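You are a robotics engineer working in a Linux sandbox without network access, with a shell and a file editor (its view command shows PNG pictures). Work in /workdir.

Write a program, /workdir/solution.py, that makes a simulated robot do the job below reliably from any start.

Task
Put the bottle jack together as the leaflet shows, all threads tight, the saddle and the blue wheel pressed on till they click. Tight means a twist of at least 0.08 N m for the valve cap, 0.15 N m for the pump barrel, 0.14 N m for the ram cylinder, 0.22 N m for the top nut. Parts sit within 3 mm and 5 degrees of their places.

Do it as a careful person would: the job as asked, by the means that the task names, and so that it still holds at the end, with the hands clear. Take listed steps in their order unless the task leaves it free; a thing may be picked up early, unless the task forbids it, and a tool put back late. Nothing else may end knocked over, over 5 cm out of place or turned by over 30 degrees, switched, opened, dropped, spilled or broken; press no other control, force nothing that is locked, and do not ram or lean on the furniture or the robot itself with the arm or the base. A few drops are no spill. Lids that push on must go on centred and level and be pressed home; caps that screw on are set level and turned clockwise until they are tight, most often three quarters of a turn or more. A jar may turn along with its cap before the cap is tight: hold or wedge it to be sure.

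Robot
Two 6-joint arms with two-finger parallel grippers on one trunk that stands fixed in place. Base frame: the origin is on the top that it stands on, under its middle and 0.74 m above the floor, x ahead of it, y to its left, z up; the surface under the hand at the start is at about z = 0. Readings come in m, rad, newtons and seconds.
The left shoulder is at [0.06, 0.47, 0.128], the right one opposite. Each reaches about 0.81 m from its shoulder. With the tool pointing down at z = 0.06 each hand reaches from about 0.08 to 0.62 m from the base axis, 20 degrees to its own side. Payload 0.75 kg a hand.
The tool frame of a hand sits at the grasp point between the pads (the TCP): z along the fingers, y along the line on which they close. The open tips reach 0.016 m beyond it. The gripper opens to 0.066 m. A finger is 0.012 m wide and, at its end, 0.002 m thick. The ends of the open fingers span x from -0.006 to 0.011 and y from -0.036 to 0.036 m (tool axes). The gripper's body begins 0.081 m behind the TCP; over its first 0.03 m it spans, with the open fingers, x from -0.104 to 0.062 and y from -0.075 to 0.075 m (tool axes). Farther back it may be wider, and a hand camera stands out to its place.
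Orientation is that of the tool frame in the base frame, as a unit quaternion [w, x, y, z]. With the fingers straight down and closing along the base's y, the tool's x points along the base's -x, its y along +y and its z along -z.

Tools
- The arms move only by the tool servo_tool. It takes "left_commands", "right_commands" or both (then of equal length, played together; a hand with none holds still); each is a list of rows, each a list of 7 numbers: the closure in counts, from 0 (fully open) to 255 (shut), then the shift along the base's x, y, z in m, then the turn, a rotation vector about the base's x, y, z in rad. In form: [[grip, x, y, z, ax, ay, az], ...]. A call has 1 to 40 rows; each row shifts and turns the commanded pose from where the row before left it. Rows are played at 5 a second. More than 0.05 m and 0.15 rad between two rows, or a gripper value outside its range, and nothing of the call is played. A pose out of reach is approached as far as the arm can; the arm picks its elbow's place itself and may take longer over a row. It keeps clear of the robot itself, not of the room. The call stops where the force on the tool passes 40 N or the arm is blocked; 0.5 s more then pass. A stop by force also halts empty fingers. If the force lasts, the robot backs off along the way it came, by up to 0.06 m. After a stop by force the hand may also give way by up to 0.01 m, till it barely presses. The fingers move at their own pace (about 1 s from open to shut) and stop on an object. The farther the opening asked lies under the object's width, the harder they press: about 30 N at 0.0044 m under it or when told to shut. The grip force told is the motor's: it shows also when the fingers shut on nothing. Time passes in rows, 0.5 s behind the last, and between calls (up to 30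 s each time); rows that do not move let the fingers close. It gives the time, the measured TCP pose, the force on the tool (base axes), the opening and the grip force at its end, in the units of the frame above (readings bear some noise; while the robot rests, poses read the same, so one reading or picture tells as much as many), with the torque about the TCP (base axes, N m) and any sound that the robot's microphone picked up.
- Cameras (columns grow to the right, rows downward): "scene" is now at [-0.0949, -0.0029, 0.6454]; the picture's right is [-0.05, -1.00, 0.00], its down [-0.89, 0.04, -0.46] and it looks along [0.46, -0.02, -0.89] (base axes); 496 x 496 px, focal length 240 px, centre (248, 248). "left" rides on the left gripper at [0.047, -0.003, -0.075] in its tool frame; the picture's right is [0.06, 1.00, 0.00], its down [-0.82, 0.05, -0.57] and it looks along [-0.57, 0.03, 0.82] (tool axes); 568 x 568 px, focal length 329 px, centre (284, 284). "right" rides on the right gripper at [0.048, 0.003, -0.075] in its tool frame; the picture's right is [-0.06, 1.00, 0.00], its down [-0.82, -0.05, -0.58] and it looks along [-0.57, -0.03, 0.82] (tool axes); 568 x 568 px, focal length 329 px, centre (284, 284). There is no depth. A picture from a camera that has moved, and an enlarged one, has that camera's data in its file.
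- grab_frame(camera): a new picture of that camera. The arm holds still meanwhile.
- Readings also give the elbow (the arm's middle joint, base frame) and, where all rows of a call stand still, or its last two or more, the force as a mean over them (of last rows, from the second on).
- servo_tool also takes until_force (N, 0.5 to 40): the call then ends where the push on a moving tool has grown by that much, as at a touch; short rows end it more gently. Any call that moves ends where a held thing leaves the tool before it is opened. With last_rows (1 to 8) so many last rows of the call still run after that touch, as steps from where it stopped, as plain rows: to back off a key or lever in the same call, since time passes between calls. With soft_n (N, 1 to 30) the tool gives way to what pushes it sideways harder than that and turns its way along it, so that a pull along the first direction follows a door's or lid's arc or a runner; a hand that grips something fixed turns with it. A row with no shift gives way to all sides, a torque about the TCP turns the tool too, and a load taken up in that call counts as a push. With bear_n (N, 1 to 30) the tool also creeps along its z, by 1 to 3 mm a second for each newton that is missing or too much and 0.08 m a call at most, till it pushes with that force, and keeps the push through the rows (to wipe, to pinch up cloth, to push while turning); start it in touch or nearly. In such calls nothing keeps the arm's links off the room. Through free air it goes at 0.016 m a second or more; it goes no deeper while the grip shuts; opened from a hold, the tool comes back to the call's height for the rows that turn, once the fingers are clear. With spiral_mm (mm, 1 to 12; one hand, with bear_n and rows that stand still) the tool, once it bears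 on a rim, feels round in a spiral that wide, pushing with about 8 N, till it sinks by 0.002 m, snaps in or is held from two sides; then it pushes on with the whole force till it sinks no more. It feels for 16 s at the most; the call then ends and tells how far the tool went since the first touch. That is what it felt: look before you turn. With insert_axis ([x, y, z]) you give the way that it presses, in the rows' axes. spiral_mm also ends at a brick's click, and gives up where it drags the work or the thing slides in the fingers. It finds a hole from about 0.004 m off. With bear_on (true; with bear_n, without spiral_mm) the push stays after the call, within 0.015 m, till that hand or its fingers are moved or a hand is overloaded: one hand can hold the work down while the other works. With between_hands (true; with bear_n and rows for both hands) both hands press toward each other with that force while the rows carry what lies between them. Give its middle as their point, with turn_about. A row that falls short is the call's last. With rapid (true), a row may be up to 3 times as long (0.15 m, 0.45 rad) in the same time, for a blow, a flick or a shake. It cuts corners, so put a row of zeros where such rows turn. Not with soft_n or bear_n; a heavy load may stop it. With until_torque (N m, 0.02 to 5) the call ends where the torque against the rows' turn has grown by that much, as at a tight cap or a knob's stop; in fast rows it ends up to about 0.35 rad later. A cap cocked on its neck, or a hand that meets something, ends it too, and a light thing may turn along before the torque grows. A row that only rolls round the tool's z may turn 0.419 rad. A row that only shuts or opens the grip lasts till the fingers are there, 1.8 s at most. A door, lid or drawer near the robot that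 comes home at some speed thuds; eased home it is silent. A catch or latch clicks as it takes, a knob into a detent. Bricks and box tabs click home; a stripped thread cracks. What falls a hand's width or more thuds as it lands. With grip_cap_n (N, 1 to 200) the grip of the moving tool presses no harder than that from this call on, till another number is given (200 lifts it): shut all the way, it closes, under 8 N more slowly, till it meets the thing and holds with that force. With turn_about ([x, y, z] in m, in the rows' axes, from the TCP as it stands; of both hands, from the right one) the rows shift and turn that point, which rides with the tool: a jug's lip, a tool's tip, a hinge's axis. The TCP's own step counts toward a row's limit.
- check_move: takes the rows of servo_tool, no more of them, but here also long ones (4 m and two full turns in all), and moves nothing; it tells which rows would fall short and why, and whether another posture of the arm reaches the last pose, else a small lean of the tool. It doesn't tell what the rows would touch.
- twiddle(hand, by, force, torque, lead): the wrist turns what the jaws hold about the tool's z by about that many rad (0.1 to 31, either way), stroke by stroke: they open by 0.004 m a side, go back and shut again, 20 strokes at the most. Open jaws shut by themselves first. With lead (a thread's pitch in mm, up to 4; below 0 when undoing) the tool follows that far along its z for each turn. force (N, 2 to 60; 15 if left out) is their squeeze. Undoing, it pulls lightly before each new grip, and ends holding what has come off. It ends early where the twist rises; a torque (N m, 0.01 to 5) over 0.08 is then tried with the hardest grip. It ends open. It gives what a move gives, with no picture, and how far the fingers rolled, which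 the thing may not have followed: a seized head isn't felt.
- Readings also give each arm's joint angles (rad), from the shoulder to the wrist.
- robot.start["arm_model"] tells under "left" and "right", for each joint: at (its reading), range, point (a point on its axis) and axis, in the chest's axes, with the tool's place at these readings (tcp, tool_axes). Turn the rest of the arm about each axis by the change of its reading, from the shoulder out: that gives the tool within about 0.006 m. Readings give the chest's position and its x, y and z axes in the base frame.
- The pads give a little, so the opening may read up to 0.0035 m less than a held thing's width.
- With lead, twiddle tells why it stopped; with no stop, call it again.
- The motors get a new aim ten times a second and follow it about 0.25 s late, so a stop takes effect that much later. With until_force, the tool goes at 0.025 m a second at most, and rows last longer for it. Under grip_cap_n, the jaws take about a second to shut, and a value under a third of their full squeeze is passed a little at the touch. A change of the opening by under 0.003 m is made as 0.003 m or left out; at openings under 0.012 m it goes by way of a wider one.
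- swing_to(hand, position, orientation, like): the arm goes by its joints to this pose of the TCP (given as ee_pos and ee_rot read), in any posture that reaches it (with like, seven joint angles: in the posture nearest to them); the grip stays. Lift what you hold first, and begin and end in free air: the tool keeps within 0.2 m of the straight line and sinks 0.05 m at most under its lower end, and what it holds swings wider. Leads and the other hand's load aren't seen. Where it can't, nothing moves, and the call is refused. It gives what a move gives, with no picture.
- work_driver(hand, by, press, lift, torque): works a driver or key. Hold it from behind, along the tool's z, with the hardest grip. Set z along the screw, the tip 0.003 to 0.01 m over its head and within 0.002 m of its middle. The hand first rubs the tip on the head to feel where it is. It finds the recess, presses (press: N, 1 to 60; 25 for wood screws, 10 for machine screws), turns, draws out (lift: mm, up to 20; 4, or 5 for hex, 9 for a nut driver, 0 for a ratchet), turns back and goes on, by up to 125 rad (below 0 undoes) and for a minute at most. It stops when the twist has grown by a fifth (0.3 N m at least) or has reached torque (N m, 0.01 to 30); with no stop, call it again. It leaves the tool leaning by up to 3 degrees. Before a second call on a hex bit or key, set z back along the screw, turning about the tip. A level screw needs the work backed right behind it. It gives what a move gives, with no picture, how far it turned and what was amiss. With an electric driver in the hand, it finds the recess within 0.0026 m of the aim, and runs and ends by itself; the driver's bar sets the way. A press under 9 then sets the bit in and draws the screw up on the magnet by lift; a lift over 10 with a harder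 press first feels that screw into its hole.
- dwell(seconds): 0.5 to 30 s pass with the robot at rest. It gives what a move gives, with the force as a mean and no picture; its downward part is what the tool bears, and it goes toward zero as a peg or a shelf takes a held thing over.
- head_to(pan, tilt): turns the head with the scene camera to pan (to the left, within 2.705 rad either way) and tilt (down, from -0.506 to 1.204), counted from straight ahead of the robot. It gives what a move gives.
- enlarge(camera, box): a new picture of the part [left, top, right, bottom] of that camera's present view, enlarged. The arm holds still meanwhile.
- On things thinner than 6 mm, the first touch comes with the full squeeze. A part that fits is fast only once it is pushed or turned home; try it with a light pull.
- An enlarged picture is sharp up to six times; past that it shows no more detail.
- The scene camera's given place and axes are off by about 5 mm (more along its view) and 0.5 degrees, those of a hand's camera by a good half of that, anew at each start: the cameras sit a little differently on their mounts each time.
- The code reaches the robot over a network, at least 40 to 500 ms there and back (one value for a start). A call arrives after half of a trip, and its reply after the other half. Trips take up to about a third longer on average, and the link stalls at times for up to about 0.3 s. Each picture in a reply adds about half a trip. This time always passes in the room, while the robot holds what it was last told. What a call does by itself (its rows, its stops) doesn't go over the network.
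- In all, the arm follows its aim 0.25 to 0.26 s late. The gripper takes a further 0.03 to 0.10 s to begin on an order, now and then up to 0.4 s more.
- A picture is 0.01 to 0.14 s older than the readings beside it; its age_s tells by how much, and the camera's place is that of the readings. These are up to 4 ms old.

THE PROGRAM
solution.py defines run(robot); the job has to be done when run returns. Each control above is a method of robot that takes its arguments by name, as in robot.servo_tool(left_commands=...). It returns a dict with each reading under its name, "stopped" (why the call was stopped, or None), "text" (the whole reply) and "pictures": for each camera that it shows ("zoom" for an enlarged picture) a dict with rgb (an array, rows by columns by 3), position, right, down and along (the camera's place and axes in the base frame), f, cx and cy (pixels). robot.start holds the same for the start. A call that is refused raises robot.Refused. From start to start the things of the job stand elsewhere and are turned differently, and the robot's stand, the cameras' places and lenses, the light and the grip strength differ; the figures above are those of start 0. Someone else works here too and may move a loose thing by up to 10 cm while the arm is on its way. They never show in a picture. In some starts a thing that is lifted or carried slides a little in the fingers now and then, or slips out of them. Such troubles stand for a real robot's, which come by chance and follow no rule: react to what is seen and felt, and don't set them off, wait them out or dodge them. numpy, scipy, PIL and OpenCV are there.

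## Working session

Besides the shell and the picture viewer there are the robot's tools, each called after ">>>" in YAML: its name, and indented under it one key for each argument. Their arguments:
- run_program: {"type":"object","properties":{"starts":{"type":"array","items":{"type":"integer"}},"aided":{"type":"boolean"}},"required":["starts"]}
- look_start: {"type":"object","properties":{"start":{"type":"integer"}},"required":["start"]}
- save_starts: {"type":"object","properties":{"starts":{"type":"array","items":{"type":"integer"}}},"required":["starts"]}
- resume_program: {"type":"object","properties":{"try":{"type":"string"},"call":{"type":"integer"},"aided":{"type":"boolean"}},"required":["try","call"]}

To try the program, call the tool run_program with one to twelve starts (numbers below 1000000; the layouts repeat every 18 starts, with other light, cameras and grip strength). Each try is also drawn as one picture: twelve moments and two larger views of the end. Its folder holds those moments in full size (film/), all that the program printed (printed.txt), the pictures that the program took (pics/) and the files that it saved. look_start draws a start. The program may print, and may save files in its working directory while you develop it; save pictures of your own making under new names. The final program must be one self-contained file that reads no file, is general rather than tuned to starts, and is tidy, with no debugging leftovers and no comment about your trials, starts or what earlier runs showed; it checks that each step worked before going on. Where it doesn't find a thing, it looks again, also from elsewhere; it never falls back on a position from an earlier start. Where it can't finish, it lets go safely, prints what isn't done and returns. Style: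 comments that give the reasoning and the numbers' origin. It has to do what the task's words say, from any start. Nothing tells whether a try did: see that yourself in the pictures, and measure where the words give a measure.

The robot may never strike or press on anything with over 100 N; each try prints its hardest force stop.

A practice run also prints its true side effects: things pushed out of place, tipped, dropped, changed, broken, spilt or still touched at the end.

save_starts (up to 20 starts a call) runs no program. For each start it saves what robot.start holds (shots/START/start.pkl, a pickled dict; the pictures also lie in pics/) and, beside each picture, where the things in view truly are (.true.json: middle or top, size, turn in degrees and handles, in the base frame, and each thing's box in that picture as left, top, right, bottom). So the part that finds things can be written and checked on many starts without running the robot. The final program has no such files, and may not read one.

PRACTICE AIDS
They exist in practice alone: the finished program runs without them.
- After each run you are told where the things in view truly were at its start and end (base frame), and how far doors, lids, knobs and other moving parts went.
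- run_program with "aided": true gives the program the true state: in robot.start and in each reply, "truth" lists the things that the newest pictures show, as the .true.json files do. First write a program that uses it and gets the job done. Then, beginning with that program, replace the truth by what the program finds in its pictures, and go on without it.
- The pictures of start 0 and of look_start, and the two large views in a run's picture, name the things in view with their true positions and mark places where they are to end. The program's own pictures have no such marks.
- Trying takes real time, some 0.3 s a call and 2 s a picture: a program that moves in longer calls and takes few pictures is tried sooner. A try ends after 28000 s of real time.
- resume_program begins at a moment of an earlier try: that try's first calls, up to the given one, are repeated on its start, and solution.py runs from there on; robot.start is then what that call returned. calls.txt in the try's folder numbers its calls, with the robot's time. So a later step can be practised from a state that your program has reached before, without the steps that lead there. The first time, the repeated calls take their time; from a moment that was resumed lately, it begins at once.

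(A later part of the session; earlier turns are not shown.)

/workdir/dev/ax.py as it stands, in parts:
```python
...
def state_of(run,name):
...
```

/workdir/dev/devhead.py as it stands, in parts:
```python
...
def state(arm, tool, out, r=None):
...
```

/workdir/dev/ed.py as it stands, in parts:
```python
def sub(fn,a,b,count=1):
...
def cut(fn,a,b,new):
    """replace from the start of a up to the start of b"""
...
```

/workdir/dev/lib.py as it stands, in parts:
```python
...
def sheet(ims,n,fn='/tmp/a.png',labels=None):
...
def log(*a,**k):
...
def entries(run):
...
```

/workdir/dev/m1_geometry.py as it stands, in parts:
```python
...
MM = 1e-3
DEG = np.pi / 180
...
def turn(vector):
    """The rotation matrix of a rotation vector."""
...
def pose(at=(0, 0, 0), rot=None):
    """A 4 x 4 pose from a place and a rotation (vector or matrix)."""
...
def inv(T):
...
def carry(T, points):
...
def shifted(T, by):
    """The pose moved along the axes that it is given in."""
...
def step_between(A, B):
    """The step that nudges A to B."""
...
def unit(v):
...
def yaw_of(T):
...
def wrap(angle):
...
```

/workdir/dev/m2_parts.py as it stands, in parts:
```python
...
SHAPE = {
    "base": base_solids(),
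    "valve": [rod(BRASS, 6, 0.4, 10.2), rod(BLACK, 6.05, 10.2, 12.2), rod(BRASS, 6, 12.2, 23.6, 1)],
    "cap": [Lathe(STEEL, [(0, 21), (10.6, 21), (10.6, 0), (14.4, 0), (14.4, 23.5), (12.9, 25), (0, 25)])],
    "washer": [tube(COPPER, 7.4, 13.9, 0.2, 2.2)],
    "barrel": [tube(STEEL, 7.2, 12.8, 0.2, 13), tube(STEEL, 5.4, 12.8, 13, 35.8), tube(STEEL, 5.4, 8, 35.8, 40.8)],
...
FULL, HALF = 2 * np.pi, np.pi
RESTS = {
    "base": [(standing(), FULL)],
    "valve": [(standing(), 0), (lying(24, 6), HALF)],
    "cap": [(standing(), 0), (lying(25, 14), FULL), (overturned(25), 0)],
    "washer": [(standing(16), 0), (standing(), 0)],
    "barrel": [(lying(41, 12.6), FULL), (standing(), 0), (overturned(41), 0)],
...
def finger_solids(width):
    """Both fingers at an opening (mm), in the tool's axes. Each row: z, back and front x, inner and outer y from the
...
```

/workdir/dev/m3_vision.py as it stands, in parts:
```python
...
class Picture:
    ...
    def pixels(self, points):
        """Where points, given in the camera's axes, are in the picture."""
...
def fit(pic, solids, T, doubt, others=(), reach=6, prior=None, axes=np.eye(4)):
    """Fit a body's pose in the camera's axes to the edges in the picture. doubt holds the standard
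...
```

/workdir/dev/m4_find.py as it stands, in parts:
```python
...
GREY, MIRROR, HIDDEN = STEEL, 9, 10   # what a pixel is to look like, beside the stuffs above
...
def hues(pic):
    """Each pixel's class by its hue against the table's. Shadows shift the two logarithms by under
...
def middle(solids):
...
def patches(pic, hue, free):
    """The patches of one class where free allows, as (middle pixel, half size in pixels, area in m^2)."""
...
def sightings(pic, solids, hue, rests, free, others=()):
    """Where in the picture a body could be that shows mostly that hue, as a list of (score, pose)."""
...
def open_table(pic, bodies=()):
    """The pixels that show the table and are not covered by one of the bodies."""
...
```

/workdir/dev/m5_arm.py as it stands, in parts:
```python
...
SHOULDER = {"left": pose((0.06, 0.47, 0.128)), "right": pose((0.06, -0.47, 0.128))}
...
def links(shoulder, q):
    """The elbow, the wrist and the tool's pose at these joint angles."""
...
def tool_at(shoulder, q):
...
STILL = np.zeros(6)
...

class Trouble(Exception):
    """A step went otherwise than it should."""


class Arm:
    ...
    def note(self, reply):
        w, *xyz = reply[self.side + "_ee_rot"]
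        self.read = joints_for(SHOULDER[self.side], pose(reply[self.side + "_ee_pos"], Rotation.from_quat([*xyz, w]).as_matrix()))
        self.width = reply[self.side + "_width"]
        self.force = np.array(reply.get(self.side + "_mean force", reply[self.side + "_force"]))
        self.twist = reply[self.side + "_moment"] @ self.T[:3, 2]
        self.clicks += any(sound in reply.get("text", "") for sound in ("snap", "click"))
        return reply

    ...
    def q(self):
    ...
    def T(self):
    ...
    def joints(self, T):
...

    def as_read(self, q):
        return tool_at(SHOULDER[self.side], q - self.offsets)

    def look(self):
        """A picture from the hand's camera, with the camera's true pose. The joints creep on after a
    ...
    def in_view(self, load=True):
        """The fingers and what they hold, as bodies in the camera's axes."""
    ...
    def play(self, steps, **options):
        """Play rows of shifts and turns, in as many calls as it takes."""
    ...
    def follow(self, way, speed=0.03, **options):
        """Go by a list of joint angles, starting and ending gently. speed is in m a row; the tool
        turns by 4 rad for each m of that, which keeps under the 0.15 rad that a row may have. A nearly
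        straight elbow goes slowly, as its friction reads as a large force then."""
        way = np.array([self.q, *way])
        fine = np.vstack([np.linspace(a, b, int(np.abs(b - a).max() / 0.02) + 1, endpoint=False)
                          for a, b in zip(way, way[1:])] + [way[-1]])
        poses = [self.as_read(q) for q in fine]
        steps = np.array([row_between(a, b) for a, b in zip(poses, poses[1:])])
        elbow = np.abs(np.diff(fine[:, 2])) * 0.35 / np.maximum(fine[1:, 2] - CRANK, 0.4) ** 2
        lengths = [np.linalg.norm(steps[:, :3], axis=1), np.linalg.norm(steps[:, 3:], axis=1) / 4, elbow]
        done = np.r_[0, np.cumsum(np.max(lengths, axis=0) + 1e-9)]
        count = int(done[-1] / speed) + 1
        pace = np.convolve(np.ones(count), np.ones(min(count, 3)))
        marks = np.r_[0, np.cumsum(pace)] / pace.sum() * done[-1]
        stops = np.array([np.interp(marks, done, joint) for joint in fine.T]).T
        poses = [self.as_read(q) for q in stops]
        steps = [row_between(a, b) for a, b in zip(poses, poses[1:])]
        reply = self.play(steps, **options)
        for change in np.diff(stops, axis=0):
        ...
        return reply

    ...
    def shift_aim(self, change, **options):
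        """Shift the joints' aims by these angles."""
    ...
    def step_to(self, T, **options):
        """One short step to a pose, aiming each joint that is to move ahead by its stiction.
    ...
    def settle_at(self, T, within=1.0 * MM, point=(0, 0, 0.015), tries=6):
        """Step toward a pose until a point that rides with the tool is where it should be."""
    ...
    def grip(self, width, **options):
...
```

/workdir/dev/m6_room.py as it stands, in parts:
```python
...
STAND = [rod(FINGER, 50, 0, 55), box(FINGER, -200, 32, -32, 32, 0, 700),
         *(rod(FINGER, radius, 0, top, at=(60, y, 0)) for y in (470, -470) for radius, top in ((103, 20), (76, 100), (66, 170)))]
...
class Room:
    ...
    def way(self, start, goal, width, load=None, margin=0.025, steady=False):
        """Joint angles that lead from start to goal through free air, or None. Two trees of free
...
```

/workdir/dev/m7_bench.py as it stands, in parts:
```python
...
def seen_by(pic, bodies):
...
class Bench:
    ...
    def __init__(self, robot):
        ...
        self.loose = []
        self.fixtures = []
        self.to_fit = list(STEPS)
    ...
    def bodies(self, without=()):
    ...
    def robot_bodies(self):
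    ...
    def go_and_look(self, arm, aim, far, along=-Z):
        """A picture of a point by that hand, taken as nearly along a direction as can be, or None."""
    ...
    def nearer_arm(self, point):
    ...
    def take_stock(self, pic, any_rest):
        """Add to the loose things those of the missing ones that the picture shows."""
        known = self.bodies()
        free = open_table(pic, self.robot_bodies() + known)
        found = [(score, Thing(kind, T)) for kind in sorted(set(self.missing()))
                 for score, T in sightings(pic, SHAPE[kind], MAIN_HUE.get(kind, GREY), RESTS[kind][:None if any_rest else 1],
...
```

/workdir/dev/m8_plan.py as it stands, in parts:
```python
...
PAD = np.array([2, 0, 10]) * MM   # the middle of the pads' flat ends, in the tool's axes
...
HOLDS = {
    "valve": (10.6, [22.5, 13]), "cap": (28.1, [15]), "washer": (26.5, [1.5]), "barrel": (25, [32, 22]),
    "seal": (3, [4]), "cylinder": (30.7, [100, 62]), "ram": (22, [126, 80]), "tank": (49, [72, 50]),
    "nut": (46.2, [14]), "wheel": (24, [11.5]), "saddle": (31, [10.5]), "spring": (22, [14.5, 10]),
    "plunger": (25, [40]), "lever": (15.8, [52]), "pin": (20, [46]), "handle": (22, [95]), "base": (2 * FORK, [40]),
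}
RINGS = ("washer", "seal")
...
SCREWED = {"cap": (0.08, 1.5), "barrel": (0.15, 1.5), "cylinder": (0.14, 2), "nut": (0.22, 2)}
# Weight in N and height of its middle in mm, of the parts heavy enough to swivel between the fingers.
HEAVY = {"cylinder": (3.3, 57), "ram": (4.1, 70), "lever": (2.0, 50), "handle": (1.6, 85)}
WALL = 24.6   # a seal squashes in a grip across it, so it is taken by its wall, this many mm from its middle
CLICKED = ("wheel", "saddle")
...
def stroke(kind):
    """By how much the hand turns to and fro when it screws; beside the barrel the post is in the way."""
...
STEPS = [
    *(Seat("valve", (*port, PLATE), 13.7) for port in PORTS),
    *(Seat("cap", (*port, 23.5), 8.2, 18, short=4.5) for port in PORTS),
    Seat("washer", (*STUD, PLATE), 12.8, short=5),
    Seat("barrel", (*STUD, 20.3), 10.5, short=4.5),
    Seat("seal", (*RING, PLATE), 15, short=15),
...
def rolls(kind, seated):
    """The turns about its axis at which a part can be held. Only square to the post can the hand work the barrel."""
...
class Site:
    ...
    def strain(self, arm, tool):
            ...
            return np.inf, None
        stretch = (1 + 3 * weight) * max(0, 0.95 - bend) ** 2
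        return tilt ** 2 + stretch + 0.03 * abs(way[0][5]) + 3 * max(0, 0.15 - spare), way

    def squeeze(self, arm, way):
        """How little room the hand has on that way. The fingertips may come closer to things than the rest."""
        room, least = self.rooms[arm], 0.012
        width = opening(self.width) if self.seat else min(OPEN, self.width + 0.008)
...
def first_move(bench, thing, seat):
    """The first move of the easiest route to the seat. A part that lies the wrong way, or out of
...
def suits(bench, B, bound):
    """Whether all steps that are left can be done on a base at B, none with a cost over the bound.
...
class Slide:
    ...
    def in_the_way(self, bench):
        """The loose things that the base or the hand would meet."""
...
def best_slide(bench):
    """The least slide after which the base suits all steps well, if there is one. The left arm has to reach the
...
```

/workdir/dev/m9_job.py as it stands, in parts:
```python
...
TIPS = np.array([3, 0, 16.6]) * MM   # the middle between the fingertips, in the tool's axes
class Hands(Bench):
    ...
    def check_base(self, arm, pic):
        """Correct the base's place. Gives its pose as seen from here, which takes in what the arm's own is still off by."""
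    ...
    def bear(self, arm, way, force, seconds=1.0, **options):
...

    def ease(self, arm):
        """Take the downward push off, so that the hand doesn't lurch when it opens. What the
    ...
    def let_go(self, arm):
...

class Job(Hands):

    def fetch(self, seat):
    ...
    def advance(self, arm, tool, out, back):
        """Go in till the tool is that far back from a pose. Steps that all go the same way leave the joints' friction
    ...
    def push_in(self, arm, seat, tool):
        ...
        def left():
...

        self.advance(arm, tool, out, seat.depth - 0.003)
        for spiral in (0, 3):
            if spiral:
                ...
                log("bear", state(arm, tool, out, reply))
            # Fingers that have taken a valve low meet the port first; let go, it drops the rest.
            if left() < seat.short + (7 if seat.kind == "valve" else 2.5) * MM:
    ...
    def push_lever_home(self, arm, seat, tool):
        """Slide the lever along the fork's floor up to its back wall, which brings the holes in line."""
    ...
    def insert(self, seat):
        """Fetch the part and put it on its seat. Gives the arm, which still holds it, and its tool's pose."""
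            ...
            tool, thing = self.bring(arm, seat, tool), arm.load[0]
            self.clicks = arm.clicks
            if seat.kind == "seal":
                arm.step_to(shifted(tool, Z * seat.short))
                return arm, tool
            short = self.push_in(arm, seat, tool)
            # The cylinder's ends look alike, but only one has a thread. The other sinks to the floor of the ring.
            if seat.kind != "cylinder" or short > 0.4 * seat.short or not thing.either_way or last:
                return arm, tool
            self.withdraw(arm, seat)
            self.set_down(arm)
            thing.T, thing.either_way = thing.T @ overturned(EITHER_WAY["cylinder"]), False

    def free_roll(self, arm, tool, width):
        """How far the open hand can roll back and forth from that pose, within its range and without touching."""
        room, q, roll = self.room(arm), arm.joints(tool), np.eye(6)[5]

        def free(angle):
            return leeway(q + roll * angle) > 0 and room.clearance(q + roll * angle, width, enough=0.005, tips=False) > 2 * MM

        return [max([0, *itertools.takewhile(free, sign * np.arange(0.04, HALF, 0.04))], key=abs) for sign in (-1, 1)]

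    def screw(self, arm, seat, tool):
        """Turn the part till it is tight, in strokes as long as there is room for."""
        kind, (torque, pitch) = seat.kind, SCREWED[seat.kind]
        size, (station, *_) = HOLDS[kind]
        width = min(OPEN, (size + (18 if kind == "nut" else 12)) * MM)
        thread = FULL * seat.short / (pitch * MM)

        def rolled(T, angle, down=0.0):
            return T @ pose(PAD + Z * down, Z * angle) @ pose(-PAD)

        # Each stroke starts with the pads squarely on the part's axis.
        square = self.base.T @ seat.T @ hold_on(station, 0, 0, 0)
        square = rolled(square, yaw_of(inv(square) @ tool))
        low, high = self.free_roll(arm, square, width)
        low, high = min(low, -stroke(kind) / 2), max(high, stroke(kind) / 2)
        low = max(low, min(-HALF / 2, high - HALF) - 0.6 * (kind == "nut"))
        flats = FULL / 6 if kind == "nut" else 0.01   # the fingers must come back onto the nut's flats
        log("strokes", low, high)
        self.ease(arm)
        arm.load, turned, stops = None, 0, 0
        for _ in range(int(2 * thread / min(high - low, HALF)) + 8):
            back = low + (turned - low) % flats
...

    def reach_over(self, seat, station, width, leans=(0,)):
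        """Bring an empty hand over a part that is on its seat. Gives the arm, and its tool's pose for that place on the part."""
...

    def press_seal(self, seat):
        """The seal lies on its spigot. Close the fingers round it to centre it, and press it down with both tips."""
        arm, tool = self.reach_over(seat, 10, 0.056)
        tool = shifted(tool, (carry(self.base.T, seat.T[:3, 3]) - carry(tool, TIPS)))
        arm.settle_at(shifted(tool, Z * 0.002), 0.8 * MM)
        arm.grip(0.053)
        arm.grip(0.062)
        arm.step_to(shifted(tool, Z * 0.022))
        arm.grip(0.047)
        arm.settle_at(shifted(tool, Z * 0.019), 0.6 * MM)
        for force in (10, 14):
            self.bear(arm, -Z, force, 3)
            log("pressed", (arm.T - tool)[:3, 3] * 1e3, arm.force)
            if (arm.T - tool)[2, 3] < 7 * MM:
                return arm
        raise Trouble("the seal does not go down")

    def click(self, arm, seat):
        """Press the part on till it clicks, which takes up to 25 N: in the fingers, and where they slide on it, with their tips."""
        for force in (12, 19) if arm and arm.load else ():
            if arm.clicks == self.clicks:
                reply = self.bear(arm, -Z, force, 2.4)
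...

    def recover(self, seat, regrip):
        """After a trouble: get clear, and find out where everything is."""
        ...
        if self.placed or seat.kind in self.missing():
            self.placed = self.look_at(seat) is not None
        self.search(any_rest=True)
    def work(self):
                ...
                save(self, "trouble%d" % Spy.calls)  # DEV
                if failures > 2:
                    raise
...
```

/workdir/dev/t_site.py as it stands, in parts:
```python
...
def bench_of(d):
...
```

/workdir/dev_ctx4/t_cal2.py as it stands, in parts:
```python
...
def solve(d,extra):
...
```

```bash
cd /workdir/dev; export OMP_NUM_THREADS=1; cat > /tmp/t.py <<'F'
from lib import *
from ax import state_of
E=[e for e in entries('042_start46') if e['text'].startswith('stock') and 925<e['call']<940]
e=E[0]; pic=e['pic']; print(e['call'],e['text'],pic.size)
st=state_of('042_start46','trouble925')
b=st['bench']
known=[t.body for t in [b['base'],*b['loose'],*b['fixtures']]]
free=open_table(pic,[(STAND,np.eye(4))]+known)
p=pic.pixels(carry(inv(pic.T),np.array([0.115,0.356,0.016]))).astype(int); print(p)
lab=hues(pic)
pal=np.array([[200,170,120],[255,0,0],[128,128,128],[0,0,0],[255,220,0],[0,0,255],[255,128,0]]+[[255,255,255]]*5,np.uint8)
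x0,y0=max(p[0]-150,0),p[1]-150
cr=lambda a:a[y0:y0+300,x0:x0+300]
im=np.clip(pic.rgb*1.3,0,255).astype(np.uint8)
sheet([cv2.resize(x,None,fx=1.5,fy=1.5) for x in (cr(im),cr(pal[lab]),cr(pal[lab]*free[...,None]))],3)
print([(c.round(),h,a*1e6) for c,h,a in patches(pic,GREY,free)])
print([(round(s,2),T[:3,3].round(3)) for s,T in sightings(pic,SHAPE['cylinder'],GREY,RESTS['cylinder'],free,seen_by(pic,known))])
print([t for t in e['truth'] if 'cyl' in t['name']])
F
python3 - < /tmp/t.py
```

```text
934 stock ['cylinder'] [1984  992]
[444 673]
[(array([1533.,  129.]), np.float64(290.0), np.float64(34968.17471439437)), (array([495.,  35.]), np.float64(148.0), np.float64(9432.860664576514)), (array([1831.,  530.]), np.float64(50.5), np.float64(4285.5978735852705)), (array([438., 673.]), np.float64(91.0), np.float64(4278.38082562632)), (array([1633.,  605.]), np.float64(17.5), np.float64(92.79630334303918)), (array([473., 675.]), np.float64(65.0), np.float64(265.2310194862533)), (array([1053.,  968.]), np.float64(992.0), np.float64(31915.45249012904))]
[(np.float64(0.62), array([0.06, 0.34, 0.02])), (np.float64(0.57), array([-0.07,  0.2 ,  0.02])), (np.float64(0.44), array([ 0.63, -0.41, -0.  ])), (np.float64(0.43), array([ 0.05,  0.3 , -0.  ])), (np.float64(0.42), array([ 0.62,  0.51, -0.  ])), (np.float64(0.42), array([0.06, 0.3 , 0.  ])), (np.float64(0.32), array([ 0.75, -0.33,  0.02])), (np.float64(0.3), array([0.76, 0.41, 0.02])), (np.float64(0.26), array([0.82, 0.3 , 0.02])), (np.float64(0.19), array([ 0.21, -0.47, -0.  ])), (np.float64(0.08), array([ 0.41, -0.58,  0.02])), (np.float64(0.06), array([ 0.36, -0.59,  0.02])), (np.float64(0.03), array([ 0.24,  0.07, -0.  ])), (np.float64(0.03), array([ 0.19, -0.58,  0.02]))]
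[{'name': 'ram cylinder', 'centre': [0.115, 0.356, 0.015], 'size': [0.031, 0.031, 0.115], 'yaw': 110.0, 'tilt': 90, 'foot_top_z': [0.0, 0.031]}]
```

View /tmp/a.png

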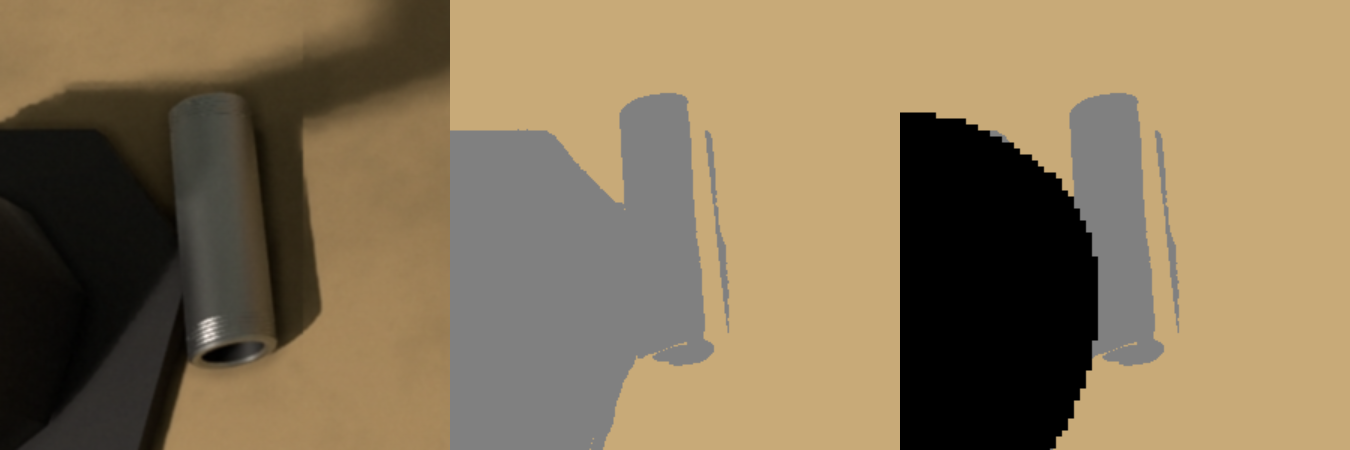

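```bash
cd /workdir/dev; export OMP_NUM_THREADS=1; cat ed.py; cat m3_vision.py | sed -n 60,135p; cat > /tmp/t.py <<'F'
from lib import *
for run in ('042_start53','042_start46','042_start49','042_start38'):
    for e in entries(run):
        if e['text'].startswith('seated') and e['kind'] in RINGS:
            pic,base,n=e['pic'],e['base'],len(STEPS)-e['n']; seat=STEPS[n]
            solids=SHAPE['base']+[s for st in STEPS[:n] for s in st.solids]
            others=[(solids,base),(finger_solids(round(e['width']/MM)),inv(e['mount']))]
            starts=[np.eye(4),pose(Z*0.01)]+[pose(Z*0.005,turn(Z*a)@X*12*DEG) for a in np.arange(0,FULL,FULL/6)]
            res=[]
            for k,S in enumerate(starts):
                T=prior=base@seat.T@S
                for reach in (8,4):
                    T,share,_=fit(pic,SHAPE[seat.kind],T,[0.7*MM,0.7*MM,2*MM,(1 if k==0 else 3)*DEG,(1 if k==0 else 3)*DEG,20*DEG],others,reach,prior)
                D=inv(base@seat.T)@T
                res.append((round(share,2),round(D[2,3]*1e3,1),round(np.arccos(min(1,D[2,2]))/DEG)))
            tr=[(t['centre'][2],t['tilt']) for t in e['truth'] if seat.kind in t['name'] and t['centre'][1]<0.2]
            print(run[-2:],e['call'],seat.kind,res[0],res[1],max(res[2:]),tr)
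F
python3 - < /tmp/t.py
```

```text
def sub(fn,a,b,count=1):
    s=open(fn).read(); assert a in s,(fn,a); open(fn,'w').write(s.replace(a,b) if count==0 else s.replace(a,b,count))
def cut(fn,a,b,new):
    """replace from the start of a up to the start of b"""
    s=open(fn).read(); i=s.index(a); j=len(s) if b is None else s.index(b,i+1); open(fn,'w').write(s[:i]+new+s[j:])
        self.sides = np.c_[stuff0, stuff1][use]
        # Faces of one stuff differ by shading alone, which is less sure than a change of stuff.
        self.weight = np.where(unlike, 1.0, np.where(gap, 0.6, 0.35))[use]


def contrast(pic, outline, at, reach):
    """How much of an edge there is at each step across the outline, within reach pixels.
    Shadows change brightness but hardly the hue, so a change of hue counts more."""
    steps = np.arange(-reach - 1, reach + 2)
    across = at[:, None] + steps[:, None] * outline.normal[:, None]
    along = (outline.normal[:, ::-1] * [1, -1])[:, None]
    rgb = sum(pic.colours(across + k * along) for k in (-1.2, 0, 1.2)) / 3
    change = (rgb[:, 2:] - rgb[:, :-2]) / 2
    mean = cv2.blur(rgb, (7, 1))[:, 1:-1]
    level = np.linalg.norm(mean, axis=2) + 25
    bright = np.sum(change * unit(mean), axis=2)
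    hue = change - bright[..., None] * unit(mean)
    strength = np.sqrt(bright ** 2 + 6 * np.sum(hue ** 2, axis=2)) / level
    # Where red paint meets anything else, the redness must change the right way.
    sign = (outline.sides[:, 1] == RED).astype(float) - (outline.sides[:, 0] == RED)
    redder = 4 * (hue[..., 0] - hue[..., 1]) * sign[:, None] / level
    return np.where(sign[:, None] != 0, np.clip(np.minimum(strength, redder), 0, None), strength)


def nearest_edges(strength, spread):
    """For each row the offset of the best edge, favouring near ones, and how sure it is."""
    reach = strength.shape[1] // 2
    left, mid, right = strength[:, :-2], strength[:, 1:-1], strength[:, 2:]
    steps = np.arange(1 - reach, reach)
    sure = mid / (mid + 0.04)
    merit = np.where((mid > left) & (mid >= right), sure * np.exp(-0.5 * (steps / spread) ** 2), 0)
    k = np.arange(len(mid)), merit.argmax(axis=1)
    fine = 0.5 * (left[k] - right[k]) / np.minimum(left[k] - 2 * mid[k] + right[k], -1e-9)
    return steps[k[1]] + np.clip(fine, -0.5, 0.5), np.where(merit[k] > 0, sure[k], 0) ** 2


def fit(pic, solids, T, doubt, others=(), reach=6, prior=None, axes=np.eye(4)):
    """Fit a body's pose in the camera's axes to the edges in the picture. doubt holds the standard
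    deviations of its prior pose along and about axes, a frame given in its own. Gives the pose, the
    share of the outline that lies on edges, and the 6 x 6 information that the picture gave."""
    prior = T if prior is None else prior
    change = step_map(axes)
    stiff = change.T @ np.diag(1 / np.square(doubt)) @ change
    info, share = np.zeros((6, 6)), 0.0
    for n, spread in enumerate(np.geomspace(max(reach / 2, 1.5), 1.5, 6)):
        if n % 3 == 0:
            outline = Outline(pic, solids, T, others)
            if len(outline.points) < 12:
                return T, 0.0, info
        at = pic.pixels(carry(T, outline.points))
        offset, sure = nearest_edges(contrast(pic, outline, at, int(2 * spread) + 2), spread)
        goal = np.sum(at * outline.normal, axis=1) + offset
        for _ in range(3):
            seen = carry(T, outline.points)
            miss = goal - np.sum(pic.pixels(seen) * outline.normal, axis=1)
            lever = np.c_[outline.normal, -np.sum(outline.normal * seen[:, :2], axis=1) / seen[:, 2]]
            lever = (lever * pic.f / seen[:, 2:]) @ T[:3, :3]
            J = np.c_[lever, np.cross(outline.points, lever)]
            # Neighbouring points err alike, so each counts as if it were unsure by 1.3 pixels and 0.3 mm.
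            unsure = 1.3 ** 2 + (0.3 * MM * pic.f / seen[:, 2]) ** 2
            w = outline.weight * sure / (1 + (miss / (0.55 * spread)) ** 2) ** 2 / unsure
            info = (J.T * w) @ J
            T = nudged(T, np.linalg.solve(info + stiff, (J.T * w) @ miss + stiff @ step_between(T, prior)))
        share = np.sum(outline.weight * np.sqrt(sure) * (np.abs(miss) < 1.3)) / np.sum(outline.weight)
    return T, share, info


def mosaic(shots):
    """One picture from enlarged parts of the same view."""
    cx, cy = max(s["cx"] for s in shots), max(s["cy"] for s in shots)
    corners = [(round(cx - s["cx"]), round(cy - s["cy"])) for s in shots]
    h, w = shots[0]["rgb"].shape[:2]
    rgb = np.zeros((max(y for _, y in corners) + h, max(x for x, _ in corners) + w, 3), np.uint8)
    for (x, y), shot in zip(corners, shots):
        rgb[y:y + h, x:x + w] = shot["rgb"]
    return Picture({**shots[0], "rgb": rgb, "cx": cx, "cy": cy})
53 426 washer (np.float64(0.66), np.float64(1.0), 0) (np.float64(0.52), np.float64(8.8), 1) (np.float64(0.67), np.float64(4.4), 11) [(0.019, 0)]
53 896 seal (np.float64(0.18), np.float64(-0.2), 0) (np.float64(0.42), np.float64(11.2), 1) (np.float64(0.46), np.float64(7.9), 12) [(0.03, 7)]
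53 937 seal (np.float64(0.39), np.float64(0.9), 0) (np.float64(0.62), np.float64(9.7), 2) (np.float64(0.77), np.float64(6.2), 13) [(0.027, 14)]
53 975 seal (np.float64(0.43), np.float64(1.4), 0) (np.float64(0.58), np.float64(9.6), 2) (np.float64(0.73), np.float64(6.2), 11) [(0.026, 12)]
53 978 seal (np.float64(0.37), np.float64(1.0), 0) (np.float64(0.41), np.float64(9.6), 3) (np.float64(0.67), np.float64(6.1), 12) [(0.026, 12)]
53 1002 seal (np.float64(0.54), np.float64(0.3), 0) (np.float64(0.42), np.float64(10.4), 2) (np.float64(0.6), np.float64(4.2), 11) [(0.025, 9)]
53 1291 seal (np.float64(0.81), np.float64(2.3), 1) (np.float64(0.53), np.float64(10.0), 3) (np.float64(0.7), np.float64(5.0), 6) [(0.113, 4), (0.021, 1)]
53 1318 seal (np.float64(0.74), np.float64(2.3), 0) (np.float64(0.53), np.float64(9.9), 3) (np.float64(0.54), np.float64(4.3), 7) [(0.113, 4), (0.021, 1)]
53 1321 seal (np.float64(0.72), np.float64(2.2), 1) (np.float64(0.64), np.float64(8.2), 4) (np.float64(0.71), np.float64(5.1), 9) [(0.113, 4), (0.021, 1)]
53 1324 seal (np.float64(0.57), np.float64(1.1), 0) (np.float64(0.35), np.float64(8.2), 1) (np.float64(0.7), np.float64(3.4), 13) [(0.113, 4), (0.021, 1)]
46 447 washer (np.float64(0.6), np.float64(0.9), 0) (np.float64(0.28), np.float64(9.4), 1) (np.float64(0.69), np.float64(1.2), 10) [(0.019, 0)]
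46 846 seal (np.float64(0.53), np.float64(3.7), 0) (np.float64(0.54), np.float64(9.9), 1) (np.float64(0.59), np.float64(6.7), 10) [(0.029, 6)]
46 871 seal (np.float64(0.2), np.float64(0.0), 0) (np.float64(0.33), np.float64(9.8), 1) (np.float64(0.42), np.float64(5.5), 13) [(0.029, 18)]
46 874 seal (np.float64(0.2), np.float64(-0.5), 0) (np.float64(0.44), np.float64(9.4), 3) (np.float64(0.42), np.float64(6.9), 8) [(0.029, 18)]
46 877 seal (np.float64(0.27), np.float64(-0.6), 0) (np.float64(0.49), np.float64(8.5), 2) (np.float64(0.43), np.float64(6.0), 13) [(0.029, 18)]
49 508 washer (np.float64(0.45), np.float64(0.9), 0) (np.float64(0.24), np.float64(9.6), 0) (np.float64(0.53), np.float64(1.8), 10) [(0.019, 0)]
49 932 seal (np.float64(0.22), np.float64(0.8), 0) (np.float64(0.65), np.float64(11.5), 3) (np.float64(0.59), np.float64(7.7), 11) [(0.03, 6)]
49 969 seal (np.float64(0.41), np.float64(2.0), 0) (np.float64(0.5), np.float64(10.0), 2) (np.float64(0.78), np.float64(5.0), 13) [(0.026, 11)]
49 972 seal (np.float64(0.48), np.float64(1.9), 0) (np.float64(0.51), np.float64(9.8), 3) (np.float64(0.72), np.float64(5.4), 12) [(0.026, 11)]
49 998 seal (np.float64(0.59), np.float64(1.5), 0) (np.float64(0.45), np.float64(10.7), 2) (np.float64(0.63), np.float64(4.4), 7) [(0.021, 0)]
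49 1001 seal (np.float64(0.69), np.float64(-0.4), 0) (np.float64(0.41), np.float64(9.6), 2) (np.float64(0.63), np.float64(3.5), 11) [(0.021, 0)]
38 544 washer (np.float64(0.06), np.float64(-0.0), 0) (np.float64(0.05), np.float64(10.0), 0) (np.float64(0.11), np.float64(4.9), 12) [(0.032, 90)]
38 547 washer (np.float64(0.22), np.float64(0.6), 0) (np.float64(0.26), np.float64(9.0), 0) (np.float64(0.29), np.float64(4.5), 12) [(0.032, 90)]
38 550 washer (np.float64(0.18), np.float64(-0.3), 0) (np.float64(0.2), np.float64(9.5), 0) (np.float64(0.27), np.float64(3.7), 12) [(0.032, 90)]
38 568 washer (np.float64(0.18), np.float64(0.8), 0) (np.float64(0.21), np.float64(10.2), 0) (np.float64(0.25), np.float64(4.3), 12) [(0.032, 90)]
38 571 washer (np.float64(0.18), np.float64(0.1), 0) (np.float64(0.24), np.float64(9.6), 0) (np.float64(0.21), np.float64(5.6), 12) [(0.032, 90)]
```

```bash
cd /workdir/dev; export OMP_NUM_THREADS=1; cp -r ../dev ../dev_ctx7 2>/dev/null; cat > /tmp/e.py <<'F'
from ed import *
# A
sub('m5_arm.py','''    def as_read(self, q):
        return tool_at(SHOULDER[self.side], q - self.offsets)
''','''    def aim_for(self, q):
        """The pose to aim at for these true angles, but for a steady shift. The joints give under the arm's
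        weight and let the hand hang; that slant must stay in the arm's plane when the hand rolls."""
        read = q - self.offsets
        T = tool_at(SHOULDER[self.side], read)
        return pose(T[:3, 3], turn(-HANG * turn(Z * read[0]) @ Y) @ T[:3, :3])
''')
sub('m5_arm.py','self.as_read(','self.aim_for(',0)
sub('m5_arm.py','''

class Trouble(Exception):''','''HANG = 1.2 * DEG   # the mean slant between the aim and the pose that is read


class Trouble(Exception):''')
sub('m5_arm.py','''        self.width = reply[self.side + "_width"]
''','''        self.clock, self.width = reply["clock"], reply[self.side + "_width"]
''')
# B
cut('m9_job.py','''        arm.load, turned, stops = None, 0, 0
''','''    def reach_over(''','''        arm.load, turned, stops, firm = None, 0, 0, 0
        for _ in range(int(2.5 * thread / min(high - low, HALF)) + 8):
            back = low + (turned - low) % flats
            start = rolled(square, back, min(0, turned / thread - 1) * seat.short)
            arm.grip(width)
            arm.follow([np.r_[arm.q[:5], arm.joints(start)[5]]], speed=0.08, rapid=True)
            arm.settle_at(start, 1.2 * MM, PAD, tries=4)
            arm.grip(0)
            if abs(arm.width - size * MM) > (8 if kind == "nut" else 3.5) * MM:
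                raise Trouble("the fingers did not close on the %s" % kind)
            # A stop takes a quarter of a second, so the end of the thread is neared slowly.
            by, brisk = min(high - back, HALF), 0.9 * thread - turned
            by, speed = (min(by, brisk), 0.035) if brisk > 0.3 and not stops else (by, 0.01)
            before, roll, twist = arm.T, arm.q[5], arm.twist
            reply = arm.follow([arm.joints(rolled(before, angle, angle / thread * seat.short + MM))
                                for angle in np.linspace(0, by, 12)[1:]], speed, until_torque=1.5 * torque)
            gain = arm.q[5] - roll
            turned += gain
            if gain > 0.3:
                square = shifted(square, self.off_axis(before, arm.T, square))
            log("stroke", turned, "twist", twist, arm.twist, "off", step_between(start, before)[:3] * 1e3, (carry(arm.T, PAD) - carry(before, PAD)) * 1e3, "sq", (carry(square, PAD) - carry(self.base.T, seat.T[:3, 3]))[:2] * 1e3, arm.force, arm.width * 1e3, (reply["stopped"] or "")[:20], reply["text"].count("heard"))
            # One stop might be a rub. The thread is at its end when a fresh grip gets
            # no farther; thrice, if it should be longer than it has been so far.
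            stops = stops + 1 if reply["stopped"] else 0
            firm = firm + 1 if stops and gain < 0.12 else 0
            if stops >= 2 and firm >= (1 if turned > 0.75 * thread else 3):
                return arm.grip(width)
            if turned > 2 * thread:
                break
        raise Trouble("the %s does not get tight" % kind)

    @staticmethod
    def off_axis(before, after, square):
        """By how much to shift the hand for its next stroke. The last one went round the part's true axis, which
        moves if the base does. Along the pads, the axis may lie anywhere on their middle 2.5 mm."""
        R, a, b = (after @ inv(before))[:2, :2], carry(before, PAD)[:2], carry(after, PAD)[:2]
        along, across = before[:2, :2].T @ (np.linalg.solve(np.eye(2) - R, b - R @ a) - carry(square, PAD)[:2])
        return np.r_[before[:2, :2] @ np.clip([0.7 * (along - np.clip(along, -1.5 * MM, MM)), 0.5 * across], -2 * MM, 2 * MM), 0]

''')
# C
cut('m9_job.py','''        self.advance(arm, tool, out, seat.depth - 0.003)
''','''            # Fingers that have taken a valve low''','''        # Under the spiral's 8 N a washer or a spring would swivel out of the fingers.
        frail = seat.kind in ("washer", "spring")
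        if not frail:
            self.advance(arm, tool, out, seat.depth - 0.003)
        for radius in (0, 1.7, 2.5, 3.3, 4) if frail else (0, 3):
            if radius and frail:
                reply = self.circle(arm, radius * MM)
                log("circle", state(arm, tool, out, reply))
            elif radius:
                reply = self.bear(arm, -out, 8, spiral_mm=radius)
                log("spiral", state(arm, tool, out, reply))
            was = np.inf
            for _ in range(12):
                if left() > was - 0.5 * MM:
                    break
                was = left()
                # A push strays sideways, so a long bore is followed in steps once the part is in it.
                if seat.short + 0.02 < was < seat.depth - 0.008:
                    self.advance(arm, tool, out, seat.short + 0.01)
                reply = self.bear(arm, -out, 2 if frail else 4, 1 + np.clip(left() - seat.short, 0, 0.016) / 0.016)
                log("bear", state(arm, tool, out, reply))
''')
sub('m9_job.py','''    def ease(self, arm):''','''    def circle(self, arm, radius):
        """Go once round a small circle with a light push down. The hand trails its aim by some 1.5 mm."""
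        angles = np.linspace(0, 1.25 * FULL, 16)
        marks = np.zeros((len(angles) + 2, 6))
        marks[1:-1, :2] = radius * np.c_[np.cos(angles), np.sin(angles)]
        return arm.play(np.diff(marks, axis=0), bear_n=2, insert_axis=[0, 0, -1])

    def press(self, arm, tool, force, done=lambda: False):
        """Press straight down over a pose of the tool, up to a force. Bearing down strays by a millimetre
        for each 4 N, so it goes in steps that take that out. Gives how far over that pose the hand gets."""
        wound = np.zeros(6)
        for _ in range(24):
            if done() or arm.force[2] > force:
                break
            wound += arm.step_to(shifted(tool, Z * ((arm.T - tool)[2, 3] - 0.003)))
            log("press", (arm.T - tool)[:3, 3] * 1e3, arm.force)
        arm.play([STILL] * 4)
        height = (arm.T - tool)[2, 3]
        arm.shift_aim(-wound)
        return height

    def ease(self, arm):''')
# D
cut('m9_job.py','''    def press_seal(self, seat):''','''    def click(''','''    def press_seal(self, seat):
        """The seal lies on its spigot. Close the fingers round it to centre it, and press it down
        with both tips on its wall. They end its thickness over its seat if it is home."""
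        for _ in range(3):
            arm, tool = self.reach_over(seat, 10, 0.056)
            tool = shifted(tool, (carry(self.base.T, seat.T[:3, 3]) - carry(tool, TIPS)))
            arm.settle_at(shifted(tool, Z * 0.002), 0.8 * MM)
            arm.grip(0.053)
            arm.grip(0.062)
            arm.step_to(shifted(tool, Z * 0.022))
            arm.grip(2 * WALL * MM - MM)
            arm.settle_at(shifted(tool, Z * 0.019), 0.6 * MM)
            height = self.press(arm, tool, 24)
            log("pressed", height * 1e3)
            self.let_go(arm)
            out = self.look_at(seat, arm, 0.3)
            if out is None or height < 6.5 * MM and out < 4 * MM:
                break
        return out

''')
cut('m9_job.py','''        clicks = arm.clicks
        for force in (12, 20, 28):''','''    def recover(''','''        clicks = arm.clicks
        self.press(arm, tool, 28, lambda: arm.clicks > clicks)
        return arm

    def stands_out(self, arm, seat, pic):
        """How well a picture shows the part at its seat, and by how much it is short of it. A seal may hang on
        its spigot, level or askew; with so many more poses to choose from, that has to fit clearly better."""
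        base = inv(pic.T) @ self.check_base(arm, pic)
        others, home, trials = [(self.base.solids, base)] + arm.in_view(), base @ seat.T, []
        hanging = [pose(Z * 0.01), *(pose(Z * 0.006, turn(Z * side) @ X * 12 * DEG) for side in np.arange(0, FULL, FULL / 6))]
        for rank, start in enumerate([np.eye(4)] + hanging * (seat.kind == "seal")):
            T = prior = home @ start
            for reach in (8, 4):
                T, share, _ = fit(pic, SHAPE[seat.kind], T, [0.6 * MM, 0.6 * MM, 2.5 * MM, DEG, DEG, 20 * DEG], others, reach, prior)
            trials.append((share - 0.18 * bool(rank), share, step_between(home, T)[2]))
        log("seated", seat.kind, np.array(trials[0][1:]) * [1, 1e3], np.array(max(trials)[1:]) * [1, 1e3], pic=pic, Tc=T, base=base, kind=seat.kind, n=len(self.to_fit), mount=arm.mount, width=arm.width)
        return max(trials)[1:]

    def look_at(self, seat, arm, enough):
        """By how much the part is short of its seat, or None if no view shows that share of its outline there.
        The hand that has just left it looks first; where that leaves doubt, the nearer hand looks from two sides."""
        place, views = carry(self.base.T @ seat.T, middle(SHAPE[seat.kind])), []
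        for along in [None] * bool(arm) + [unit(self.base.T[:3, :3] @ [0, side, -1.5]) for side in (1, -1)]:
            if along is not None:
                arm = self.nearer_arm(place)
            pic = arm.look() if along is None else self.go_and_look(arm, place, 0.16, along)
            with contextlib.suppress(Trouble):
                views += [self.stands_out(arm, seat, pic)] if pic else []
            if views and max(views)[0] > 0.45:
                break
        if not views:
            raise Trouble("the base is not where it was")
        return max(views)[1] if max(views)[0] > enough else None

    def fit_part(self, seat):
        arm = None
        if not self.placed:
            arm, tool = self.insert(seat)
            self.placed = True
        if seat.kind in SCREWED:
            if arm is None:
                arm, tool = self.reach_over(seat, HOLDS[seat.kind][1][0], HOLDS[seat.kind][0] * MM)
            self.screw(arm, seat, tool)
        elif seat.kind in CLICKED:
            arm = self.click(arm, seat)
        elif seat.kind == "tank" and arm:
            self.bear(arm, -Z, 12, 2)   # firmly onto its seal
        elif seat.kind == "lever" and arm:
            self.push_lever_home(arm, seat, tool)
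        if arm:
            self.let_go(arm)
        # What has just been felt to go in needs less of a proof than what is found there after a trouble.
        out = self.press_seal(seat) if seat.kind == "seal" else self.look_at(seat, arm, 0.3)
        if out is None:
            self.placed = False
            raise Trouble("the %s is not on its seat" % seat.kind)
        self.base.fitted = self.base.fitted + seat.solids
        self.to_fit.pop(0)
        self.placed = False

''')
sub('m9_job.py','self.placed = self.look_at(seat) is not None','self.placed = self.look_at(seat, None, 0.3 if self.placed else 0.45) is not None')
# H
sub('m9_job.py','if failures > 2:','if failures > 5 or max(arm.clock for arm in self.arms.values()) > PATIENCE:')
sub('m9_job.py','''class Job(Hands):
''','''PATIENCE = 7200   # seconds after which no step is tried anew; the job takes about a third of that


class Job(Hands):
''')
# G
sub('m7_bench.py','''        known = self.bodies()
        free = open_table(pic, self.robot_bodies() + known)
''','''        known = self.bodies() + self.robot_bodies()
        free = open_table(pic, known)
''')
# F
sub('m8_plan.py','HEAVY = {"cylinder": (3.3, 57), "ram": (4.1, 70), "lever": (2.0, 50), "handle": (1.6, 85)}','HEAVY = {"cylinder": (3.3, 57), "ram": (4.1, 70), "tank": (3.2, 45), "nut": (2.3, 12), "lever": (2.0, 50), "handle": (1.6, 85)}')
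sub('m8_plan.py','''        stretch = (1 + 3 * weight) * max(0, 0.95 - bend) ** 2
''','''        stretch = (1 + 3 * weight) * max(0, 0.95 - bend) ** 2
        # The weights that the elbow, the wrist and the tool bring to bear on the shoulder, which stalls at some 12 N m.
        elbow, wrist, _ = links(arm.shoulder, way[0])
        levers = (np.array([elbow, wrist, tool[:3, 3]]) - arm.shoulder[:3, 3]) @ turn(Z * way[0][0]) @ X
        stretch += 2 * max(0, levers @ [9.3, 8.8, 3.9 + weight] - 10.5) ** 2
''')
F
python3 - < /tmp/e.py; cat t_site.py; cat build.sh
```

```text
from lib import *
NAMES={'jack base':'base','check valve':'valve','valve cap':'cap','copper washer':'washer','pump barrel':'barrel','tank seal':'seal','ram cylinder':'cylinder','jack ram':'ram','oil tank':'tank','top nut':'nut','jack saddle':'saddle','return spring':'spring','pump plunger':'plunger','pump lever':'lever','pivot pin':'pin','jack handle':'handle'}
class R: start=pickle.load(open(f'../shots/3/start.pkl','rb'))
def bench_of(d):
    fn='/tmp/bench_%s.pkl'%d[-2:]
    b=Bench(R)
    for a in b.arms.values(): a.read=PARKED[a.side]
    if not os.path.exists(fn):
        E=entries(os.path.basename(d)); e=E[0]
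        b.fixtures=[Thing('leaflet',find_leaflet(e['whole']))]; b.find_base(e['close']); b.take_stock(e['close'],False); b.place_rack()
        for k in b.missing():
            for t in E[-1]['truth']:
                if NAMES.get(t['name'])==k: b.loose.append(Thing(k,pose([*t['centre'][:2],0])))
        pickle.dump((b.base.T,[(t.kind,t.T) for t in b.loose],[(t.kind,t.T) for t in b.fixtures]),open(fn,'wb'))
    B,L,F=pickle.load(open(fn,'rb')); b.base.T=B; b.loose=[Thing(*x) for x in L]; b.fixtures=[Thing(*x) for x in F]
    return b
def step_costs(b,B):
    base=Thing('base',B); out=[]
    for n,seat in enumerate(b.to_fit):
        base.fitted=[s for e in b.to_fit[:n] for s in e.solids]
        rooms=rooms_of(b,[t.body for t in [base,*b.fixtures]]); site=seat_site(rooms,seat,base)
        if seat.kind in RINGS: c=max(Move(Site(rooms,r.kind,r.T),site).cost for r in b.loose if r.kind==seat.kind)
        else: c=min(site.best(a,h)[0]+x for h,x in ways_to_hold(seat.kind,site.T) for a in rooms)
        out.append('%s %.1f'%(seat.kind[:3],c))
    return ' '.join(out)
if __name__=='__main__':
  for d in sorted(glob.glob('../runs/040_*'))[int(sys.argv[1])::2]:
    b=bench_of(d); t0=time.time()
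    print(int(d[-2:])%18,'handle %.3f'%handle_room(b,b.base.T),step_costs(b,b.base.T),round(time.time()-t0),flush=True)
#!/bin/bash
# usage: build.sh exp.py  -> dev solution with logging
cd /workdir/dev; cat m[0-9]*.py devhead.py x_common.py $1 > ../solution.py; python3 -m py_compile ../solution.py && rm -rf ../__pycache__ && echo built
```

```bash
cd /workdir/dev; export OMP_NUM_THREADS=1; cat t_slide.py; ls /tmp/bench_*.pkl; cat > t_heavy.py <<'F'
from t_site import *
def burden(arm,tool,kind):
    q=arm.joints(tool); e,w,_=links(arm.shoulder,q)
    return ((np.array([e,w,tool[:3,3]])-arm.shoulder[:3,3])@turn(Z*q[0])@X)@[9.3,8.8,3.9+HEAVY[kind][0]]
for d in sorted(glob.glob('../runs/040_*'))[int(sys.argv[1])::2]:
    b=bench_of(d); t0=time.time()
    ok=suits(b,b.base.T,1.7); s=None if ok else best_slide(b)
    out='L%d ok %d slide %s'%(int(d[-2:])%18,ok,s and ((s.goal-b.base.T)[:2,3].round(3),round(wrap(yaw_of(s.goal)-yaw_of(b.base.T))/DEG),[t.kind for t in s.in_the_way(b)]))
    if s:
        way=s.in_the_way(b); b.base.T=s.goal
    else: way=[]
    for n,seat in enumerate(STEPS):
        things=[t for t in b.loose if t.kind==seat.kind]
        if things and seat.kind in HEAVY and things[0] not in way:
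            t=things[0]; keep=b.loose; b.loose=[x for x in keep if x not in way]
            try:
                m=first_move(b,t,seat); out+='\n   %s %.1f %s%s b %.1f %.1f tilt %d'%(seat.kind,m.cost,m.arm.side[0],'' if m.goal.seat else ' staged',burden(m.arm,m.take,t.kind),burden(m.arm,m.leave,t.kind),np.arccos(-m.take[2,2])/DEG)
            except Trouble as e: out+='\n   %s NONE'%seat.kind
            b.loose=keep
        if things: b.loose.remove(things[0])
        b.base.fitted=b.base.fitted+seat.solids
    print(out.replace('\n  ',' |'),round(time.time()-t0),flush=True)
F
(python3 t_heavy.py 0 > /tmp/h0 2>&1 & python3 t_heavy.py 1 > /tmp/h1 2>&1; wait); cat /tmp/h0 /tmp/h1
```

```text
from t_site import *
import lib
U=[]
def lg(*a,**k): U.append(a[1][:3])
lib.log=lg
for d in sorted(glob.glob('../runs/040_*'))[int(sys.argv[1])::2]:
    b=bench_of(d); t0=time.time(); U.clear()
    ok=suits(b,b.base.T,1.7); t1=time.time(); s=None if ok else best_slide(b)
    print(int(d[-2:])%18,ok,round(t1-t0),round(time.time()-t1),dict(collections.Counter(U)),end=' ')
    if s: print('by',(s.goal-b.base.T)[:2,3],round(wrap(yaw_of(s.goal)-yaw_of(b.base.T))/DEG),s.arm.side,'cost %.2f'%s.cost,'tilt',round(np.arccos(np.clip(-s.hold[2,2],-1,1))/DEG),[t.kind for t in s.in_the_way(b)],end='')
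    print(flush=True)
/tmp/bench_20.pkl
/tmp/bench_22.pkl
/tmp/bench_23.pkl
/tmp/bench_24.pkl
/tmp/bench_26.pkl
/tmp/bench_27.pkl
/tmp/bench_28.pkl
/tmp/bench_29.pkl
/tmp/bench_31.pkl
/tmp/bench_33.pkl
/tmp/bench_34.pkl
/tmp/bench_35.pkl
L2 ok 0 slide (array([-0.1 ,  0.05]), 0, ['cap', 'cylinder']) | ram 1.1 r b 10.1 9.2 tilt 30 | tank 0.2 l b 4.7 8.2 tilt 15 | nut 0.1 l b 8.4 8.5 tilt 0 | lever 1.1 r b 3.7 10.0 tilt 0 | handle 1.6 r b 8.7 9.9 tilt 30 15
L5 ok 0 slide (array([-0.  ,  0.05]), 0, []) | cylinder 1.9 r staged b 8.5 6.6 tilt 30 | ram 1.1 r b 8.7 8.6 tilt 29 | tank 0.2 l b 9.9 8.5 tilt 14 | nut 0.1 l b 4.9 8.8 tilt 0 | lever 0.9 r b 4.7 9.8 tilt 14 | handle 0.4 r staged b 6.2 9.8 tilt 14 32
L8 ok 0 slide (array([-0., -0.]), -15, []) | cylinder 1.5 l staged b 8.1 9.0 tilt 45 | ram 0.1 r staged b 8.4 10.0 tilt 14 | tank 0.2 l b 10.0 4.5 tilt 14 | nut 0.1 l b 4.2 5.0 tilt 0 | lever 0.6 l b 10.3 7.2 tilt 0 | handle 0.1 r staged b 4.6 8.6 tilt 0 29
L10 ok 1 slide None | cylinder 1.5 r staged b 9.3 9.5 tilt 45 | ram 1.8 r b 9.1 9.9 tilt 45 | tank 0.2 l b 5.5 8.3 tilt 14 | nut 0.0 l b 3.8 8.2 tilt 0 | lever 2.1 l b 11.0 8.5 tilt 30 | handle 0.1 r staged b 7.1 7.0 tilt 0 24
L13 ok 0 slide (array([-0.  ,  0.05]), -60, []) | cylinder 8.0 r staged b 12.3 9.2 tilt 45 | ram 0.1 r staged b 8.3 8.8 tilt 14 | tank 0.1 l b 7.4 7.7 tilt 0 | nut 0.1 l b 3.9 7.2 tilt 0 | lever 0.2 r staged b 6.8 9.1 tilt 0 | handle 1.6 r b 9.7 10.0 tilt 15 28
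L16 ok 0 slide (array([-0.12,  0.03]), -60, []) | cylinder 1.5 l staged b 4.8 6.3 tilt 45 | ram 1.7 r b 7.2 10.0 tilt 30 | tank 0.2 l b 5.2 8.0 tilt 14 | nut 0.1 l b 6.5 8.5 tilt 0 | lever 1.3 r b 6.2 10.1 tilt 14 | handle 1.4 r b 8.3 9.9 tilt 15 27
L4 ok 0 slide (array([-0.  ,  0.05]), 0, ['plunger']) | cylinder 1.5 l staged b 3.9 5.8 tilt 45 | ram 0.6 r staged b 10.1 9.8 tilt 30 | tank 0.1 l b 4.0 8.3 tilt 14 | nut 0.1 l b 9.3 8.7 tilt 0 | lever 0.6 r b 8.0 9.3 tilt 14 | handle 0.6 r b 6.3 7.9 tilt 0 31
L6 ok 0 slide (array([-0.  ,  0.15]), -15, ['tank']) | cylinder 1.5 l staged b 5.5 6.0 tilt 45 | ram 2.3 r b 8.0 10.7 tilt 45 | nut 0.1 l b 4.2 8.8 tilt 0 | lever 0.3 r staged b 6.8 9.1 tilt 0 | handle 2.0 l b 10.8 6.3 tilt 30 51
L9 ok 0 slide (array([-0.15,  0.12]), -45, ['cap', 'valve', 'tank']) | cylinder 1.7 l staged b 8.4 3.7 tilt 30 | ram 1.2 r b 9.2 9.5 tilt 30 | nut 0.1 l b 1.9 8.7 tilt 0 | lever 0.6 r b 9.0 9.5 tilt 14 | handle 0.7 r b 5.8 9.2 tilt 0 40
L11 ok 0 slide (array([-0.  ,  0.05]), 0, []) | cylinder 1.7 l staged b 4.7 6.3 tilt 29 | ram 0.1 r staged b 9.0 6.9 tilt 14 | tank 0.1 l b 8.5 8.3 tilt 14 | nut 0.1 l b 4.4 8.7 tilt 0 | lever 0.6 r b 3.4 9.5 tilt 14 | handle 0.6 r b 7.7 8.1 tilt 0 33
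L15 ok 0 slide (array([-0.17,  0.03]), 75, ['cylinder', 'plunger']) | ram 0.1 r staged b 10.0 8.2 tilt 14 | tank 0.2 l b 6.5 8.3 tilt 0 | nut 0.0 l b 4.5 7.9 tilt 0 | lever 0.2 r staged b 6.6 8.5 tilt 0 | handle 0.1 r staged b 7.2 8.1 tilt 0 112
L17 ok 0 slide (array([-0.  ,  0.03]), 0, []) | cylinder 7.1 r staged b 10.8 12.0 tilt 45 | ram 2.5 r b 7.2 10.8 tilt 45 | tank 0.2 l b 6.7 8.3 tilt 14 | nut 0.2 l staged b 10.2 4.4 tilt 15 | lever 0.7 r b 7.5 9.9 tilt 14 | handle 0.6 r b 7.4 9.0 tilt 0 33
```

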